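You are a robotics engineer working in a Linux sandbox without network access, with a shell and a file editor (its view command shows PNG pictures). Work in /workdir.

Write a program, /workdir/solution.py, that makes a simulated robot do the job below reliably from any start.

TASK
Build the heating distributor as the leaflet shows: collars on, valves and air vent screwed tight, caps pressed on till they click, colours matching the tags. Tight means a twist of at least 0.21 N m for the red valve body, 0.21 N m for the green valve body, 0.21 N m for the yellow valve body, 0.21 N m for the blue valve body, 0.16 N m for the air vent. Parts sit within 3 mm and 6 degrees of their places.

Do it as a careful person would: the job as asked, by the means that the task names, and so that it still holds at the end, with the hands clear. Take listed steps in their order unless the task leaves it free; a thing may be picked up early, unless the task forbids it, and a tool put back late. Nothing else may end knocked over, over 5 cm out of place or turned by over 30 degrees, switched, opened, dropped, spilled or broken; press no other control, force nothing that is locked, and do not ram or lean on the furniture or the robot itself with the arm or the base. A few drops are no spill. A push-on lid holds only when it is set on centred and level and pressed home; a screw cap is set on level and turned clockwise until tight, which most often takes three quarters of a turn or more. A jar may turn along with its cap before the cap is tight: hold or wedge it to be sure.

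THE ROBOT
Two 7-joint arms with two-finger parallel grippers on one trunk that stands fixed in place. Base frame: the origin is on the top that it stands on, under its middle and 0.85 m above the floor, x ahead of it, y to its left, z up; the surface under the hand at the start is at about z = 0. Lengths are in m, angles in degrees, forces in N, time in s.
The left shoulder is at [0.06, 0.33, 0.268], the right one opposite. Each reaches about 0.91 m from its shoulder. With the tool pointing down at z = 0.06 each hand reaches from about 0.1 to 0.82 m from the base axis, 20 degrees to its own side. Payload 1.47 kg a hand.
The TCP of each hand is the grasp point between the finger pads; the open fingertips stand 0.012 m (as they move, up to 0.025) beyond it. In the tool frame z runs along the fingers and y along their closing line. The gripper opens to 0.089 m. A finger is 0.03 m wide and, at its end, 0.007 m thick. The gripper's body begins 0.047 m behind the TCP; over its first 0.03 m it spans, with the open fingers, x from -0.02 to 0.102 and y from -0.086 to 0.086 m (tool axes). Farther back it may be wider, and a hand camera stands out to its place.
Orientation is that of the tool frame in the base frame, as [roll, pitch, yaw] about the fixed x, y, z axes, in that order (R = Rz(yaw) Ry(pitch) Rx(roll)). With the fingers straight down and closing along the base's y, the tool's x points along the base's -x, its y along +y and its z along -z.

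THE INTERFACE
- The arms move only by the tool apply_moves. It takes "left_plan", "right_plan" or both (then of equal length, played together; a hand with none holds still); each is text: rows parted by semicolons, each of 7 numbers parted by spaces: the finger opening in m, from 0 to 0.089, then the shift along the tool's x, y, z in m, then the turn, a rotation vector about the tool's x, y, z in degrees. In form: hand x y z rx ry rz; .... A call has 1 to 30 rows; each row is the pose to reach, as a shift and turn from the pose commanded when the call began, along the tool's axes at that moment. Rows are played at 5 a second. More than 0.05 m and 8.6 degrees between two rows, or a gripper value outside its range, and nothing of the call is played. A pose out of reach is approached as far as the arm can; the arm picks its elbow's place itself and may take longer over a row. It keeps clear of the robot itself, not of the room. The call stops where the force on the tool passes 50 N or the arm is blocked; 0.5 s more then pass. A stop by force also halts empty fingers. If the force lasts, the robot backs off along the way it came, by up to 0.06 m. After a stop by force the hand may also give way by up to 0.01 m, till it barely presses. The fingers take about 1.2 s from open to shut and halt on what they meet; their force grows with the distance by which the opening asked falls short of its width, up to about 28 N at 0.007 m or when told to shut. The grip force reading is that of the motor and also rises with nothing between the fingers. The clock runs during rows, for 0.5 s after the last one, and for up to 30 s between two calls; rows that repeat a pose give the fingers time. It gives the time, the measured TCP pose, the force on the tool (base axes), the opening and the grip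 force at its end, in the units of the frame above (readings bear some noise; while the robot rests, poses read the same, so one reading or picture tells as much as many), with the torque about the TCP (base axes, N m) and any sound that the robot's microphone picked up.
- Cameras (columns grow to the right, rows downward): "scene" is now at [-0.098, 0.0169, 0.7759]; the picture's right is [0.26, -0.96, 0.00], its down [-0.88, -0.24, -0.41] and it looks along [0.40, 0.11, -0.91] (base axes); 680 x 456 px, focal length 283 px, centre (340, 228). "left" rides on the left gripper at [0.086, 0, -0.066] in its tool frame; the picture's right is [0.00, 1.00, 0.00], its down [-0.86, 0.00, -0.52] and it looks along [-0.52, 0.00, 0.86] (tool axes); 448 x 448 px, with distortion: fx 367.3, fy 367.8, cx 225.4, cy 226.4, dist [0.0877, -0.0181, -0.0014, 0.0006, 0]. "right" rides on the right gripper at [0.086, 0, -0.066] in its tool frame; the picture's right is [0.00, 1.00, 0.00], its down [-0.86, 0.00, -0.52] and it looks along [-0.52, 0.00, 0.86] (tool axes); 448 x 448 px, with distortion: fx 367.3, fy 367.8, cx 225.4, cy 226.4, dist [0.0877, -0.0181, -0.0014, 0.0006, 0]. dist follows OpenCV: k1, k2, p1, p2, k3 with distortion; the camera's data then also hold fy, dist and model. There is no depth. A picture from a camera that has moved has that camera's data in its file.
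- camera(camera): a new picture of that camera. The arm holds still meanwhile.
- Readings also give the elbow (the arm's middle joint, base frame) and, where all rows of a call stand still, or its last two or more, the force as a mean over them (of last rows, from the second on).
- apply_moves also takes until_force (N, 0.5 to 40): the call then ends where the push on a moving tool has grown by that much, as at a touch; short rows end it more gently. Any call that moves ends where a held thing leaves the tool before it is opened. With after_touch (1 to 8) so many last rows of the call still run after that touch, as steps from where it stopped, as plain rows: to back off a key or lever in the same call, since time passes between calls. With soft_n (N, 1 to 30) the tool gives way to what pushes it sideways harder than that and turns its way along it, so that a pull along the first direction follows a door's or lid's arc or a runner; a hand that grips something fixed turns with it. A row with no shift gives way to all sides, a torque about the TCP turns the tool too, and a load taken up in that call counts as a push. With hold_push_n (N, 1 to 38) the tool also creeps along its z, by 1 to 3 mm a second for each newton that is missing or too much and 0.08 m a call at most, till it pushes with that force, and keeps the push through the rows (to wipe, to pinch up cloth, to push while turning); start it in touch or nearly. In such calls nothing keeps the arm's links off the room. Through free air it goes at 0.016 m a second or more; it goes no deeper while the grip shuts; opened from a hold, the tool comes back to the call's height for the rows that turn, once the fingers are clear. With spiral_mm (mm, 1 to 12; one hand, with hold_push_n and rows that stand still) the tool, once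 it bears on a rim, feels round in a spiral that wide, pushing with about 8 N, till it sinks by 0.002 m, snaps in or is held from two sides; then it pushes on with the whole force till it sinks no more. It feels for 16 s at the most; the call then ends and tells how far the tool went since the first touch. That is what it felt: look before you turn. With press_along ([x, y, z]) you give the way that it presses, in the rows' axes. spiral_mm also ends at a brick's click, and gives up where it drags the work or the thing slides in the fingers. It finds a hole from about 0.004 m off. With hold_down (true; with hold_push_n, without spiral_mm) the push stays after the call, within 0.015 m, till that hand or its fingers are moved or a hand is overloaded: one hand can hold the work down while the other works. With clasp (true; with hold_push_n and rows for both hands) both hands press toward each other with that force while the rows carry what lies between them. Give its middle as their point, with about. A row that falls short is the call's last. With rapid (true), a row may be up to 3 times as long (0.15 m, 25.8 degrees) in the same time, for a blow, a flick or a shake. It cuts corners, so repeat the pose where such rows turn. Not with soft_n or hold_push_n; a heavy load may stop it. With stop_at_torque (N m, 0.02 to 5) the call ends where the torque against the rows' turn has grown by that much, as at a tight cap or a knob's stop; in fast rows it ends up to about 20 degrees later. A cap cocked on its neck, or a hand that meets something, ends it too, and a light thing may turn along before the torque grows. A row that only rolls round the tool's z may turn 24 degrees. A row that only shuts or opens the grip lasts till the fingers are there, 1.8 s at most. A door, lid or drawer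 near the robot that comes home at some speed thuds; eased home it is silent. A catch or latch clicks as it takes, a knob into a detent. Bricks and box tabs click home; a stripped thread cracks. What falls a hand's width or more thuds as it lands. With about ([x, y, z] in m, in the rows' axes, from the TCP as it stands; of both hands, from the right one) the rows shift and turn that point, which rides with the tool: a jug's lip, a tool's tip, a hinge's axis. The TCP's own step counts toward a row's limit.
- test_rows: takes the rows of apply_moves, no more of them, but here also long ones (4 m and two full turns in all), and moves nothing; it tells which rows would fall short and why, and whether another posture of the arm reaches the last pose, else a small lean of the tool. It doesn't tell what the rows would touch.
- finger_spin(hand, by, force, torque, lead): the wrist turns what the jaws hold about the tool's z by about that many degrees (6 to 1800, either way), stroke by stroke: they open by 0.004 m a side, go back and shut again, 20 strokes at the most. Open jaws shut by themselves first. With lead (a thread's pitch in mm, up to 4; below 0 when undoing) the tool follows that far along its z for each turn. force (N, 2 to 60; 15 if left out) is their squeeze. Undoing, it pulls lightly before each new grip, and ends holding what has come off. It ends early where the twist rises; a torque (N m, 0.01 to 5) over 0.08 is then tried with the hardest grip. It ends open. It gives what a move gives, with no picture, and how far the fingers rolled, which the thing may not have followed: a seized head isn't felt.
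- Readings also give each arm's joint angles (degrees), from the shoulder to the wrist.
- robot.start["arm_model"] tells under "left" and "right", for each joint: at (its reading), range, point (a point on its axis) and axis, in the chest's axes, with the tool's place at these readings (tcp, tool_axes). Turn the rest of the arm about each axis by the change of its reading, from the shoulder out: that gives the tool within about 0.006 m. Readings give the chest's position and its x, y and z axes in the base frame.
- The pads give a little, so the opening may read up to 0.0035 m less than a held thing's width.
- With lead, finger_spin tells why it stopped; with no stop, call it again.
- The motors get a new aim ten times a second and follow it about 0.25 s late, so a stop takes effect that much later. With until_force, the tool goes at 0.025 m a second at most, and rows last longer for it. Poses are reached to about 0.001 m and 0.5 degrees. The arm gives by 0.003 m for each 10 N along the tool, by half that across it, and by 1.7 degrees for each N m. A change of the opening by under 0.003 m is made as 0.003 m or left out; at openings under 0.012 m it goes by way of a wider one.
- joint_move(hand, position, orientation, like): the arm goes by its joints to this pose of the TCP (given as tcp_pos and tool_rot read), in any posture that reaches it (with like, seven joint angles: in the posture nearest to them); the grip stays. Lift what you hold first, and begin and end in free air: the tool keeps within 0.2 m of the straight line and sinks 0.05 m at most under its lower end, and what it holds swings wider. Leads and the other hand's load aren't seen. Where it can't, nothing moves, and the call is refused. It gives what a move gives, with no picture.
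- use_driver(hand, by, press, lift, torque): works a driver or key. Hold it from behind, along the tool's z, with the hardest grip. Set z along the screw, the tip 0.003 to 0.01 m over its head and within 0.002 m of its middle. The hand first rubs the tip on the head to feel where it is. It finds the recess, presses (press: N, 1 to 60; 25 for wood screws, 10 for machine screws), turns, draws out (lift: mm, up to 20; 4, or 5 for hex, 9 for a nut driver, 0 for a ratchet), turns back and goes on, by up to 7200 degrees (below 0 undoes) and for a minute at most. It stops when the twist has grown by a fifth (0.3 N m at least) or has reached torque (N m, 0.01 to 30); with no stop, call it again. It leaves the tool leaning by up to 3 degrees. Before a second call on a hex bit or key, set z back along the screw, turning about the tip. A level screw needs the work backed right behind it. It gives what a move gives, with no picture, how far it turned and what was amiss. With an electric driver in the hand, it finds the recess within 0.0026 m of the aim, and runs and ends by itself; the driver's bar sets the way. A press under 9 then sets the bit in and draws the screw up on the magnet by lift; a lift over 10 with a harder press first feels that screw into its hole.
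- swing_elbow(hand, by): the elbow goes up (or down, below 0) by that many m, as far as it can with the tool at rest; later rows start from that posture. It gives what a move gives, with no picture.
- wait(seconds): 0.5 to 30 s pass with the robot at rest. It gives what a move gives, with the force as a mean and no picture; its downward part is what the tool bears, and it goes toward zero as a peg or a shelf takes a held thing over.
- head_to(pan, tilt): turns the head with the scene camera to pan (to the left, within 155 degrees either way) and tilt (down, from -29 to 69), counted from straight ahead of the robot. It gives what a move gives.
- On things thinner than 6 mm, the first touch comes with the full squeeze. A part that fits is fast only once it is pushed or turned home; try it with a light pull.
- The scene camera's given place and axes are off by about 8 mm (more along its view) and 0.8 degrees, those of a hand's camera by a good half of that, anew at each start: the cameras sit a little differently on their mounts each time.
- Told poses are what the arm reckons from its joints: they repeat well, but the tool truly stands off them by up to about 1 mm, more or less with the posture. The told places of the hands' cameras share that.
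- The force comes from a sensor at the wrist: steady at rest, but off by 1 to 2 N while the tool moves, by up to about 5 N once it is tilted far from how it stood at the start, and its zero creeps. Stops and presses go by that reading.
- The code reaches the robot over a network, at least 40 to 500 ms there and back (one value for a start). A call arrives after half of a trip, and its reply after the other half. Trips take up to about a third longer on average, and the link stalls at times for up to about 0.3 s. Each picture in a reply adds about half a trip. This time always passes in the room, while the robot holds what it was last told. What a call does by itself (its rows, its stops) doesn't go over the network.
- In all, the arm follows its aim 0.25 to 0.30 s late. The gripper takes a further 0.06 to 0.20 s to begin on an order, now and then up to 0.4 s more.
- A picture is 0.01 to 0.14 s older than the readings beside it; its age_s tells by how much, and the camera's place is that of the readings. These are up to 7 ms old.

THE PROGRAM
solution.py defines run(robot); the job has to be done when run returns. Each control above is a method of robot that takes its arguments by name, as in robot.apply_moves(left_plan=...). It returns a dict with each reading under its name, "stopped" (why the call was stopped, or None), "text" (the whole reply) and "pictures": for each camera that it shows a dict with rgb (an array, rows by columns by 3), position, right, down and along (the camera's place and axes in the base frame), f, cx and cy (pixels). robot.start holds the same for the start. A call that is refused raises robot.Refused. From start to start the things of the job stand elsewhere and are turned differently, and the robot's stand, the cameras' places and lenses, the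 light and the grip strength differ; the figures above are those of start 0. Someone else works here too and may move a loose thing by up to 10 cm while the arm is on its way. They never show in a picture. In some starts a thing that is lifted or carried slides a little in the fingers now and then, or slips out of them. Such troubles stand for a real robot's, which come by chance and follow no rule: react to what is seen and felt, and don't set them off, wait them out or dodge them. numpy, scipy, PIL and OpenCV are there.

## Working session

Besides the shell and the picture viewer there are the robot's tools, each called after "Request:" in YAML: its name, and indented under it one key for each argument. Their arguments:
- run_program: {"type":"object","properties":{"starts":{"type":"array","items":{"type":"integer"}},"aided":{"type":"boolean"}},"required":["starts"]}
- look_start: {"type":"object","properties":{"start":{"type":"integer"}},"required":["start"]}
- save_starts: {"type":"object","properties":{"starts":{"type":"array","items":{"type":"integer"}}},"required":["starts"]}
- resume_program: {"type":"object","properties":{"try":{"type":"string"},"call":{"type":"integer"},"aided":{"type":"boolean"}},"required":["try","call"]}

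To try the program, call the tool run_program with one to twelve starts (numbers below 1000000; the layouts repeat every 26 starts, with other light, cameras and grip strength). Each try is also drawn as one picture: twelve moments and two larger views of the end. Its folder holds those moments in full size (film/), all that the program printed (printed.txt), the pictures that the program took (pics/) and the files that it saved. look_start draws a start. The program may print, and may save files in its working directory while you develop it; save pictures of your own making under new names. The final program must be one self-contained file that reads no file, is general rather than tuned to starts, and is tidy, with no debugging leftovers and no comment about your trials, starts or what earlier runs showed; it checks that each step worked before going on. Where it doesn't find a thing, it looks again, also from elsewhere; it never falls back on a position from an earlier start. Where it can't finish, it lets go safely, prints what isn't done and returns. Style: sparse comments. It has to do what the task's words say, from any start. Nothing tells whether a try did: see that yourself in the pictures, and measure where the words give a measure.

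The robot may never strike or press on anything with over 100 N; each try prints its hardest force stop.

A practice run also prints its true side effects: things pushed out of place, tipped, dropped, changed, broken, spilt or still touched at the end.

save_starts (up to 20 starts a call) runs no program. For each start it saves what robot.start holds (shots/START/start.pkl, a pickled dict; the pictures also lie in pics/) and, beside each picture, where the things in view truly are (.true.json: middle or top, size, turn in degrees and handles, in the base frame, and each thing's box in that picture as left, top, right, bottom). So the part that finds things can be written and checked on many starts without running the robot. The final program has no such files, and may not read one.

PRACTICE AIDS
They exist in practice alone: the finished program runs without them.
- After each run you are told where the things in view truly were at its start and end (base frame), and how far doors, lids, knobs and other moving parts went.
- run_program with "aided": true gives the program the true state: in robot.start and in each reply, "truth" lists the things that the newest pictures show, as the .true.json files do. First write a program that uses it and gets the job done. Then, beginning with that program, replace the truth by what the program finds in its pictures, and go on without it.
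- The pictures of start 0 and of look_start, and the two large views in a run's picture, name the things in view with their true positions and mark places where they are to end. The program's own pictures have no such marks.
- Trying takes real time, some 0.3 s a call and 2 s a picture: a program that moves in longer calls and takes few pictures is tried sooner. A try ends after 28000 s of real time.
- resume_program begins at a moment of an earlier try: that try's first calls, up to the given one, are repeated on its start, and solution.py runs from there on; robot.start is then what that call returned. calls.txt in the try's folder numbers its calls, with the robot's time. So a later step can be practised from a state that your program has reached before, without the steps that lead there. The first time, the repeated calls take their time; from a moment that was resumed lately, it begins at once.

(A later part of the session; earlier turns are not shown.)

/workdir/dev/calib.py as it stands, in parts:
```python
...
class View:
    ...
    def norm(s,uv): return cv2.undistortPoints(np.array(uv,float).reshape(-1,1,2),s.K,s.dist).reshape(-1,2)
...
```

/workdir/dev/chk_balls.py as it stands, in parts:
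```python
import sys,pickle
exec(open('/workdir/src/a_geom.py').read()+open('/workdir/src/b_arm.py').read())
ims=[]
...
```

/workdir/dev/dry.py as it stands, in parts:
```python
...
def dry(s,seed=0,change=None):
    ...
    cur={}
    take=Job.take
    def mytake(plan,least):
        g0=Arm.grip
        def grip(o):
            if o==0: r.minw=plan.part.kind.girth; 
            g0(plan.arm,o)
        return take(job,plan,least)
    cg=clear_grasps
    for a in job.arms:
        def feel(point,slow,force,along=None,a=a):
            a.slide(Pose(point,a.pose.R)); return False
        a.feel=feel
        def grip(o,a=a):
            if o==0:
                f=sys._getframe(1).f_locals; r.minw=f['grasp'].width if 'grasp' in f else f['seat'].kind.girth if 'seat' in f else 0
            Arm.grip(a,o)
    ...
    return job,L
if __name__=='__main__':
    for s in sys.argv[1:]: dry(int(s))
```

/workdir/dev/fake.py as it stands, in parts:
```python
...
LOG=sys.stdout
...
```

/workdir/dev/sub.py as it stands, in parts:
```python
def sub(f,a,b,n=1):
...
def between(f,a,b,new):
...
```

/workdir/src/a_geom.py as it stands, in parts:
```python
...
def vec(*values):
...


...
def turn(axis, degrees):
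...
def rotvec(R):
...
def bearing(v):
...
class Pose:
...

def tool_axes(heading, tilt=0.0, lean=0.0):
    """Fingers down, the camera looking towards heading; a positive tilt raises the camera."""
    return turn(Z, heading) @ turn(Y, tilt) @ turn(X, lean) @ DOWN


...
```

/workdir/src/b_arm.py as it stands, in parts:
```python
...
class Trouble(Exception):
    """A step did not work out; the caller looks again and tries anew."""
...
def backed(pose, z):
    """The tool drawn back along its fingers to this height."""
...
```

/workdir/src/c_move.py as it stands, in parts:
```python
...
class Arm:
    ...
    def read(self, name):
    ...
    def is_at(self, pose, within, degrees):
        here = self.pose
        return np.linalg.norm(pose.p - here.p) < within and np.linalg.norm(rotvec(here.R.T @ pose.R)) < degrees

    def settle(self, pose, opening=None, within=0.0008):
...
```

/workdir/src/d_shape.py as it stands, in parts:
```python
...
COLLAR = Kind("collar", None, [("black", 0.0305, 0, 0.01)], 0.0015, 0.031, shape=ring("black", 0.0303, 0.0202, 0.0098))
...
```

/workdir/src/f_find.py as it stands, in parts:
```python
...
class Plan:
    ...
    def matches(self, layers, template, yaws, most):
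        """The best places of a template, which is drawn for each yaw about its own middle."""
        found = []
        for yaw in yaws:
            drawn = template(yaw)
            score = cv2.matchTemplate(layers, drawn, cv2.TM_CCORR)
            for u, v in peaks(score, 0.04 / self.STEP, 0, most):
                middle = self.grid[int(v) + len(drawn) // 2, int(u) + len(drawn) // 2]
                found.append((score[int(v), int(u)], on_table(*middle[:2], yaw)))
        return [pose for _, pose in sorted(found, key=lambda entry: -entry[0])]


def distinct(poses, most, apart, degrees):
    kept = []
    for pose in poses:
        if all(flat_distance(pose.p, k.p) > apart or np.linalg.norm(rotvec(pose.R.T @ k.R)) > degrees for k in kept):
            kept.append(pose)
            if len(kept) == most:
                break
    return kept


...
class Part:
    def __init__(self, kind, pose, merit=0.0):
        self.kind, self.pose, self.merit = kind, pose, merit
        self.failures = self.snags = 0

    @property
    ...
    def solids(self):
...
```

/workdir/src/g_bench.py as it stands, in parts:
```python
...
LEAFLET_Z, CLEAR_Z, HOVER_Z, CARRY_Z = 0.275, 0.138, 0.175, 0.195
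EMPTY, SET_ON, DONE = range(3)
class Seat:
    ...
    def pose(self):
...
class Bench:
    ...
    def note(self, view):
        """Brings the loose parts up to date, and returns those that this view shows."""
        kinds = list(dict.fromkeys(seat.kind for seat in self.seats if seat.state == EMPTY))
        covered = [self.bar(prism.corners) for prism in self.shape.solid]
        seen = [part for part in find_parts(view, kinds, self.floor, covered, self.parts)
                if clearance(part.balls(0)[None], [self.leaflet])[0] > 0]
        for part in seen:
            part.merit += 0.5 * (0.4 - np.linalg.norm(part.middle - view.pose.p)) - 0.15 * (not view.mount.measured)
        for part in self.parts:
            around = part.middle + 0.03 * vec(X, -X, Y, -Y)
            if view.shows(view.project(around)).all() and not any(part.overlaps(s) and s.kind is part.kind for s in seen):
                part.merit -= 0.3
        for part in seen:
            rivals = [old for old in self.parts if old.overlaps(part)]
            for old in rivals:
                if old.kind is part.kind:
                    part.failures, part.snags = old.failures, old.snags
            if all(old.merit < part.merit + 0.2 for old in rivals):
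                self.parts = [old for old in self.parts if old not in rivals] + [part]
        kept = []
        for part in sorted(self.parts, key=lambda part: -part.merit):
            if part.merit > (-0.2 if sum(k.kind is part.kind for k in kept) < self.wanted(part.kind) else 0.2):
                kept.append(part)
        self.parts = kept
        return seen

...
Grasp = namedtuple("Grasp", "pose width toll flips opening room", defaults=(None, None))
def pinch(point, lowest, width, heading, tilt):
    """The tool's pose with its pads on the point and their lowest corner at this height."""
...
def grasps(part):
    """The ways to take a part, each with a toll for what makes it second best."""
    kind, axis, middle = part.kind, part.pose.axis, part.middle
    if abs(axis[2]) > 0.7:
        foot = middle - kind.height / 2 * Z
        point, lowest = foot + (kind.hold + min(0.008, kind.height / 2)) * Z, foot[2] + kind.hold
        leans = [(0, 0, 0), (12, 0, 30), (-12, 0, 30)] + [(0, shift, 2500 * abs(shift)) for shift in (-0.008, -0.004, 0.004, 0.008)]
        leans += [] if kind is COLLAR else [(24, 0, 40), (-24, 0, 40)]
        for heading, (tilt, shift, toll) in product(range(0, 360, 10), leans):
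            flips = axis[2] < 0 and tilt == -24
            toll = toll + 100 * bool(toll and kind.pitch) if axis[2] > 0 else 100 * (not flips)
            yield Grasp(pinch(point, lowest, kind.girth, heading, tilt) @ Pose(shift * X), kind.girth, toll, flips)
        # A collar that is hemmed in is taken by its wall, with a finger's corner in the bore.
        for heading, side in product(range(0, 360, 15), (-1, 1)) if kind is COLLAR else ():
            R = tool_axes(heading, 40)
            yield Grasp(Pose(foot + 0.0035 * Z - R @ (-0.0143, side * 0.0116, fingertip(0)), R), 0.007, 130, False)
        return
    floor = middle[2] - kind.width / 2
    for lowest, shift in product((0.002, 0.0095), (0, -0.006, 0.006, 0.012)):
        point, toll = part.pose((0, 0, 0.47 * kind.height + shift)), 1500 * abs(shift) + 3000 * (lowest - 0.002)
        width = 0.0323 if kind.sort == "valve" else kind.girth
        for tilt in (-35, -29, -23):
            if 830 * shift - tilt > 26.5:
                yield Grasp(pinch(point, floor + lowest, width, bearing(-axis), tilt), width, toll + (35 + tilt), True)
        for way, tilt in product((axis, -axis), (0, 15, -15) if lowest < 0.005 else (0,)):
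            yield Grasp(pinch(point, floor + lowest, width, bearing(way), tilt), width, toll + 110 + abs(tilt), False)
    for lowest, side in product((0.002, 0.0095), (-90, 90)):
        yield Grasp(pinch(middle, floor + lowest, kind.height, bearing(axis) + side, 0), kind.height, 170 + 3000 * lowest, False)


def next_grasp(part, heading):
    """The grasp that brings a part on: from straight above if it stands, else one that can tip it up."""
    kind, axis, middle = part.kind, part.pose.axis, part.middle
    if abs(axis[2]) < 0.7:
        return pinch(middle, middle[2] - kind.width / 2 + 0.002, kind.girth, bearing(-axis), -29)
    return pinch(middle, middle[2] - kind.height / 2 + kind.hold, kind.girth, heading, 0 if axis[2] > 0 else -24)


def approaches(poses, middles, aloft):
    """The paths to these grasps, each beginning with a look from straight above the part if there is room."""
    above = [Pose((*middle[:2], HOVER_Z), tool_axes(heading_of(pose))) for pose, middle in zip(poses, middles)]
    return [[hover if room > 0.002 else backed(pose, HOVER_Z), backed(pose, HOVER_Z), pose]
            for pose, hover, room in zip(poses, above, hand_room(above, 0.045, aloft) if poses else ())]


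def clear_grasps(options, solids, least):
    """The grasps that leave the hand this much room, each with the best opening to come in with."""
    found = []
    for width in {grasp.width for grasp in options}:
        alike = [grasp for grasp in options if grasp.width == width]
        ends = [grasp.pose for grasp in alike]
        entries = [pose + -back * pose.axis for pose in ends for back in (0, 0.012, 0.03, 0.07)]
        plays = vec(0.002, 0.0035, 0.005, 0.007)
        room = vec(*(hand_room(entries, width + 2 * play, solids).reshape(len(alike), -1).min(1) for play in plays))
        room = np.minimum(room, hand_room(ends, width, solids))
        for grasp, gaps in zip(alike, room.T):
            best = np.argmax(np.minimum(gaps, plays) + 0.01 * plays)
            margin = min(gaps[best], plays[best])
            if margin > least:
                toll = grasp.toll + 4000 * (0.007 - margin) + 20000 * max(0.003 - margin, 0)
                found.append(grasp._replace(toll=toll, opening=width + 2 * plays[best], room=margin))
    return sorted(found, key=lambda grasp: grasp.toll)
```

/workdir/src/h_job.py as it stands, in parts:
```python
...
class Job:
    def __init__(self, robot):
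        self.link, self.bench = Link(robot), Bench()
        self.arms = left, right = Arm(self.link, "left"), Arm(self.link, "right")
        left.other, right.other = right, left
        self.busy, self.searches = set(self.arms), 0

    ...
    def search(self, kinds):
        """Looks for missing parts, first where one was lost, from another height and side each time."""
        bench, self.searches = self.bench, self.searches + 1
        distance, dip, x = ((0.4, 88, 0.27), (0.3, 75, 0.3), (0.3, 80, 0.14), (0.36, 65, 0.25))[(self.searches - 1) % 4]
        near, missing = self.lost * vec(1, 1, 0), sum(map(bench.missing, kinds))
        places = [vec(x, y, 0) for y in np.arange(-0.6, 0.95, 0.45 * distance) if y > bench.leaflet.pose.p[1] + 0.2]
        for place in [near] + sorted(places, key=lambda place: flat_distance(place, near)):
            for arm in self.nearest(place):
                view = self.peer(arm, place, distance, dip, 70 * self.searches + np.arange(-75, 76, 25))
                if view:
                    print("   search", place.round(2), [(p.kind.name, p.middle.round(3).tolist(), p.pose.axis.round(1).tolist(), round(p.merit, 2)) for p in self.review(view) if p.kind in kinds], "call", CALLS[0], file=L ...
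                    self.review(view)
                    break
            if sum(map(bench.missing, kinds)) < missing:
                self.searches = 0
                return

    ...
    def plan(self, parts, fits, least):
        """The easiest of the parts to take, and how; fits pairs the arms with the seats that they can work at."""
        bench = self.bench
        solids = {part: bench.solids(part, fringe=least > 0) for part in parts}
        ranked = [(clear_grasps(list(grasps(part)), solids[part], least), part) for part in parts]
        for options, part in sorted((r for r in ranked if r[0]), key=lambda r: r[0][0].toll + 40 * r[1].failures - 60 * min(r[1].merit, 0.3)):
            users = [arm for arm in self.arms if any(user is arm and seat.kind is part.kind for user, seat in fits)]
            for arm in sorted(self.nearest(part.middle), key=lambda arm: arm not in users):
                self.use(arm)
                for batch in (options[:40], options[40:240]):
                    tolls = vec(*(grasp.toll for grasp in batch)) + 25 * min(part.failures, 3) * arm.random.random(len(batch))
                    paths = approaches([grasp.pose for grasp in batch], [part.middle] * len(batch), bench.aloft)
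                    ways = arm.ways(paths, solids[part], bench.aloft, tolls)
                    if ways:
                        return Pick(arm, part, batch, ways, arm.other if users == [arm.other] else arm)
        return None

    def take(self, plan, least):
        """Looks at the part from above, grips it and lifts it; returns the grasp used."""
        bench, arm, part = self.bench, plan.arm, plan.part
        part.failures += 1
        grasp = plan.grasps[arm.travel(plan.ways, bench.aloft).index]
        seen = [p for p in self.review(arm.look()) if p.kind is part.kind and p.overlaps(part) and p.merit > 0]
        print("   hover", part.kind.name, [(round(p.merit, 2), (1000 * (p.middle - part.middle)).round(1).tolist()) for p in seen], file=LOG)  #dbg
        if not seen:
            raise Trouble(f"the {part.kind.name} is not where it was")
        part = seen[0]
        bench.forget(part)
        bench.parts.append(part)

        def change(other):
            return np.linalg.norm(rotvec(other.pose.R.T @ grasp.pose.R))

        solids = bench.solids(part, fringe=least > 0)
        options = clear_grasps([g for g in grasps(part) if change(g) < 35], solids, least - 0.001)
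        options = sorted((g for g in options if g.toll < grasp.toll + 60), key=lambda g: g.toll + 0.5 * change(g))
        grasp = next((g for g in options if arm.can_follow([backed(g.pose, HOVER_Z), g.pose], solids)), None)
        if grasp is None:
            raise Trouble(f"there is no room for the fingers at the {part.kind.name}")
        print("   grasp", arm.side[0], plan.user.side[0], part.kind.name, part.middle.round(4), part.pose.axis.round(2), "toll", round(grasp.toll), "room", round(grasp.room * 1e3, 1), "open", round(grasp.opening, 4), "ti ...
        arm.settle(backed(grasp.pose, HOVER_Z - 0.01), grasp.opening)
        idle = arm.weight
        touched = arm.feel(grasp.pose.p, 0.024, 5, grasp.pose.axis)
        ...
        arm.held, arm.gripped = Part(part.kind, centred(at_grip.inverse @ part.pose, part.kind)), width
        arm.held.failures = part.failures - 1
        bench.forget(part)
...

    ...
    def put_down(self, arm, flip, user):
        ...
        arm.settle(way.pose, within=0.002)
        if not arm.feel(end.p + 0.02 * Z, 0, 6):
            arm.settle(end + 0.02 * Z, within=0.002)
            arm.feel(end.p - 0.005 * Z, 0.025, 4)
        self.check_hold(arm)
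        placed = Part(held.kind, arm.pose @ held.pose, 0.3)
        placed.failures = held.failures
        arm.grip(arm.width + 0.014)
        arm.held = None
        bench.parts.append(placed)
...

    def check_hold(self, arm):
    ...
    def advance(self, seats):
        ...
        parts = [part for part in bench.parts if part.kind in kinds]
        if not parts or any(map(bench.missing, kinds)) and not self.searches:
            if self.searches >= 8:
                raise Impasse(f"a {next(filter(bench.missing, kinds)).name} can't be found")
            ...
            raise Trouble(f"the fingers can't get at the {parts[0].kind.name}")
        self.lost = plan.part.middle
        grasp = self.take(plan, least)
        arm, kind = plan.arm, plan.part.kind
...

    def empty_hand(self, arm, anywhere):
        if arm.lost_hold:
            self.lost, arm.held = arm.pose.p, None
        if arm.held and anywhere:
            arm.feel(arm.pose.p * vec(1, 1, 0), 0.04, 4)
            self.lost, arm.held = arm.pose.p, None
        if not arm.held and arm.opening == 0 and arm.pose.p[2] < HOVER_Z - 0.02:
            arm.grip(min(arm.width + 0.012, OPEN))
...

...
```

```bash
cd /workdir; export OMP_NUM_THREADS=1 OPENBLAS_NUM_THREADS=1; python3 - <<'E'
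exec(open('/workdir/dev/sub.py').read())
between('g_bench.py','''        leans = [(0, 0, 0), (12''','''        # A collar that is hemmed''','''        leans = [(0, 0, 0), (12, 0, 30), (-12, 0, 30)] + [(0, shift, 2500 * abs(shift)) for shift in (-0.008, -0.004, 0.004, 0.008)]
        leans += [] if kind is COLLAR else [(24, 0, 40), (-24, 0, 40)]
        for heading, (tilt, shift, toll) in product(range(0, 360, 10), leans):
            toll += 100 * (axis[2] < 0 or bool(toll and kind.pitch))
            yield Grasp(pinch(point, lowest, kind.girth, heading, tilt) @ Pose(shift * X), kind.girth, toll, False)
        for heading, tilt in product(range(0, 360, 10), (-35, -29)) if axis[2] < 0 else ():
            yield Grasp(pinch(middle, foot[2] + 0.002, kind.girth, heading, tilt), kind.girth, 35 + tilt, True)
''')
between('g_bench.py','def next_grasp','def approaches','''def next_grasp(part, heading):
    """The grasp that brings a part on: from straight above if it stands, else one that can tip it up."""
    kind, axis, middle = part.kind, part.pose.axis, part.middle
    if axis[2] > 0.7:
        return pinch(middle, middle[2] - kind.height / 2 + kind.hold, kind.girth, heading, 0)
    if axis[2] < -0.7:
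        return pinch(middle, middle[2] - kind.height / 2 + 0.002, kind.girth, heading, -32)
    return pinch(middle, middle[2] - kind.width / 2 + 0.002, kind.girth, bearing(-axis), -29)


''')
between('g_bench.py','def clear_grasps','    found = []','''def clear_grasps(part, solids, least, like=None):
    """The grasps that leave the hand this much room, each with the best opening to come in with."""
    options = [grasp for grasp in grasps(part) if like is None or turn_between(grasp.pose, like) < 35]
''')
sub('g_bench.py','''                toll = grasp.toll + 4000 * (0.007 - margin) + 20000 * max(0.003 - margin, 0)
''','''                toll = grasp.toll + 4000 * (0.007 - margin) + 20000 * max(0.003 - margin, 0)
                toll += 45 * sum(abs(grasp.pose.R[:, 1] @ failed.R[:, 1]) > 0.94 for failed in part.failed)
''')
sub('a_geom.py','''def tool_axes(''','''def turn_between(a, b):
    return np.degrees(np.arccos(np.clip(((a.R * b.R).sum() - 1) / 2, -1, 1)))


def tool_axes(''')
sub('f_find.py','np.linalg.norm(rotvec(pose.R.T @ k.R)) > degrees','turn_between(pose, k) > degrees')
sub('c_move.py','np.linalg.norm(rotvec(here.R.T @ pose.R)) < degrees','turn_between(here, pose) < degrees')
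sub('f_find.py','''        self.failures = self.snags = 0
''','''        self.failed, self.handled, self.snags = [], 0, 0
''')
sub('g_bench.py','part.failures, part.snags = old.failures, old.snags','part.failed, part.handled, part.snags = old.failed, old.handled, old.snags')
between('h_job.py','''        ranked = [(clear_grasps''','''            users = ''','''        ranked = [(clear_grasps(part, solids[part], least), part) for part in parts]
        ranked = sorted((entry for entry in ranked if entry[0]),
                        key=lambda entry: entry[0][0].toll + 30 * entry[1].handled - 60 * min(entry[1].merit, 0.3))
        for options, part in ranked:
''')
sub('h_job.py','25 * min(part.failures, 3) * arm.random.random(len(batch))','15 * min(part.handled, 4) * arm.random.random(len(batch))')
sub('h_job.py','''        part.failures += 1
''','''        part.handled, self.lost = part.handled + 1, part.middle
''')
between('h_job.py','''
        def change(other):''','''        grasp = next((g for''','''        solids = bench.solids(part, fringe=least > 0)
        options = [g for g in clear_grasps(part, solids, least - 0.001, grasp.pose) if g.toll < grasp.toll + 60]
        options.sort(key=lambda g: g.toll + 0.5 * turn_between(g.pose, grasp.pose))
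''')
sub('h_job.py','''        arm.settle(backed(grasp.pose, HOVER_Z - 0.01), grasp.opening)
''','''        part.failed.append(grasp.pose)
        arm.settle(backed(grasp.pose, HOVER_Z - 0.01), grasp.opening)
''')
sub('h_job.py','arm.held.failures = part.failures - 1','arm.held.handled = part.handled - 1')
sub('h_job.py','placed.failures = held.failures','placed.handled = held.handled')
sub('h_job.py','''        self.lost = plan.part.middle
''','')
sub('h_job.py','''        if not arm.feel(end.p + 0.02 * Z, 0, 6):
            arm.settle(end + 0.02 * Z, within=0.002)
            arm.feel(end.p - 0.005 * Z, 0.025, 4)
        self.check_hold(arm)
''','''        if not arm.feel(end.p + 0.02 * Z, 0, 6):
            arm.settle(end + 0.02 * Z, within=0.002)
            arm.feel(end.p - 0.005 * Z, 0.025, 4)
        self.check_hold(arm)
        print("      down", round(1e3 * (arm.pose.p[2] - end.p[2]), 1), file=LOG)  #dbg
        if arm.pose.p[2] > end.p[2] + 0.012:
            raise Trouble(f"something is in the way of the {held.kind.name}")
''')
# searching
sub('h_job.py','self.busy, self.searches = set(self.arms), 0','self.busy, self.lost = set(self.arms), np.zeros(3)\n        self.searches = self.in_vain = 0')
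sub('h_job.py','''        bench, self.searches = self.bench, self.searches + 1
''','''        bench, self.searches, self.in_vain = self.bench, self.searches + 1, self.in_vain + 1
''')
sub('h_job.py','[(self.searches - 1) % 4]','[(self.in_vain - 1) % 4]')
sub('h_job.py','''                self.searches = 0
''','''                self.in_vain = 0
''')
sub('h_job.py','''and not self.searches:
            if self.searches >= 8:''','''and not self.in_vain:
            if self.in_vain >= 8:''')
sub('h_job.py','''            self.lost, arm.held = arm.pose.p, None
        if arm.held and anywhere:
            arm.feel(arm.pose.p * vec(1, 1, 0), 0.04, 4)
            self.lost, arm.held = arm.pose.p, None
''','''            self.lost, self.in_vain, arm.held = arm.pose.p, 0, None
        if arm.held and anywhere:
            arm.feel(arm.pose.p * vec(1, 1, 0), 0.04, 4)
            self.lost, self.in_vain, arm.held = arm.pose.p, 0, None
''')
E
grep -n "failures" src/* dev/dry.py; sed -i 's/    cg=clear_grasps//' dev/dry.py; cat > /tmp/t10.py <<'E'
import sys; A=sys.argv[1:]; sys.argv=sys.argv[:1]
exec(open('/workdir/dev/dry.py').read().split("if __name__")[0])
def change(job,rng):
    b=job.bench
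    for s in b.seats[:9]: s.state,s.z=DONE,s.home
    b.parts[:]=[p for p in b.parts if p.kind.sort=='cap']
    for i,p in enumerate(b.parts):
        if i%2: p.pose=p.pose@p.kind.end_for_end
        else: p.pose=Pose(p.middle+0.0025*Z,turn(Z,rng.uniform(0,360))@turn(Y,90))@Pose((0,0,-0.0125))
for s in A:
    job,L=dry(int(s),0,change); print('   ',[(l.split()[1][0]+l.split()[3][0]+l.split('tilt ')[1]) if 'grasp' in l else 'put'+l.split()[1] for l in L if l.startswith(('   grasp','   put'))])
E
(python3 /tmp/t10.py 1 2 3 > /tmp/d0.txt &) ; python3 /tmp/t10.py 0 17 20 | cut -c1-320; sleep 4; cut -c1-320 /tmp/d0.txt
```

```text
0 ok ['left', 'right'] cpu 36 moves 337 puts 19 arcs [] [] 
    ['lg35 True', 'put90', 'rb35 True', 'put90', 'lg35 True', 'put90', 'lg0 False', 'ry23 True', 'put0', 'ry35 True', 'put90', 'ry0 False', 'rb29 True', 'put0', 'rb23 True', 'put0', 'rb23 True', 'put0', 'rb23 True', 'put0', 'rb23 True', 'put0', 'rb29 True', 'put0', 'rb23 True', 'put0', 'rb23 True', 'put0', 'rb23 True',
17 ok ['left', 'right'] cpu 24 moves 249 puts 11 arcs [] [] 
    ['rg29 True', 'put90', 'rb35 True', 'put90', 'ly35 True', 'put90', 'rb35 True', 'put90', 'ly0 False', 'rb0 False', 'lg35 True', 'put90', 'lg0 False', 'rr0 False', 'put0', 'rr29 True', 'put0', 'rr29 True', 'put0', 'rr29 True', 'put0', 'rr29 True', 'put0', 'rr35 True', 'put90', 'rr0 False']
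20 ok ['left', 'right'] cpu 26 moves 243 puts 10 arcs [] [] REACH 2
    ['rg35 True', 'put90', 'rb35 True', 'put90', 'lb0 False', 'put0', 'lb35 True', 'put90', 'lb0 False', 'rg35 True', 'put90', 'lg0 False', 'rr0 False', 'put0', 'rr35 True', 'put90', 'rr0 False', 'ry15 False', 'put0', 'ry29 True', 'put0', 'ry35 True', 'put90', 'ry0 False']
1 ok ['left', 'right'] cpu 20 moves 198 puts 9 arcs [] [] 
    ['rr15 False', 'put0', 'rg35 True', 'put90', 'rb35 True', 'put90', 'lg35 True', 'put90', 'lg0 False', 'rb29 True', 'put0', 'rb35 True', 'put90', 'rb0 False', 'rr35 True', 'put90', 'rr0 False', 'ry0 False', 'put0', 'ry35 True', 'put90', 'ry0 False']
2 ok ['left', 'right'] cpu 58 moves 474 puts 26 arcs [] [] 
```

```bash
cd /workdir && wc -l src/*.py && cat build.py && cat /tmp/t10.py && cat /tmp/x1.py
```

```text
  134 src/a_geom.py
  151 src/b_arm.py
  276 src/c_move.py
  129 src/d_shape.py
  180 src/e_see.py
  248 src/f_find.py
  247 src/g_bench.py
  575 src/h_job.py
 1940 total
"""build.py final | dev [extra files]"""
import sys, glob
text = "\n\n".join(open(f).read().strip("\n") + "\n" for f in sorted(glob.glob("/workdir/src/*.py")))
if sys.argv[1] == "final":
    text = "".join(l for l in text.splitlines(True) if not l.rstrip().endswith("#dbg"))
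else:
    text += open("/workdir/dev/prelude.py").read() + "".join(open(f).read() for f in sys.argv[2:])
compile(text, "solution.py", "exec")
open("/workdir/solution.py", "w").write(text)
print(text.count("\n"), "lines")
import sys; A=sys.argv[1:]; sys.argv=sys.argv[:1]
exec(open('/workdir/dev/dry.py').read().split("if __name__")[0])
def change(job,rng):
    b=job.bench
    for s in b.seats[:9]: s.state,s.z=DONE,s.home
    b.parts[:]=[p for p in b.parts if p.kind.sort=='cap']
    for i,p in enumerate(b.parts):
        if i%2: p.pose=p.pose@p.kind.end_for_end
        else: p.pose=Pose(p.middle+0.0025*Z,turn(Z,rng.uniform(0,360))@turn(Y,90))@Pose((0,0,-0.0125))
for s in A:
    job,L=dry(int(s),0,change); print('   ',[(l.split()[1][0]+l.split()[3][0]+l.split('tilt ')[1]) if 'grasp' in l else 'put'+l.split()[1] for l in L if l.startswith(('   grasp','   put'))])
_n=[0]
def STOP_AT_TROUBLE(t):
    _n[0]+=1
    return _n[0]>=10
```

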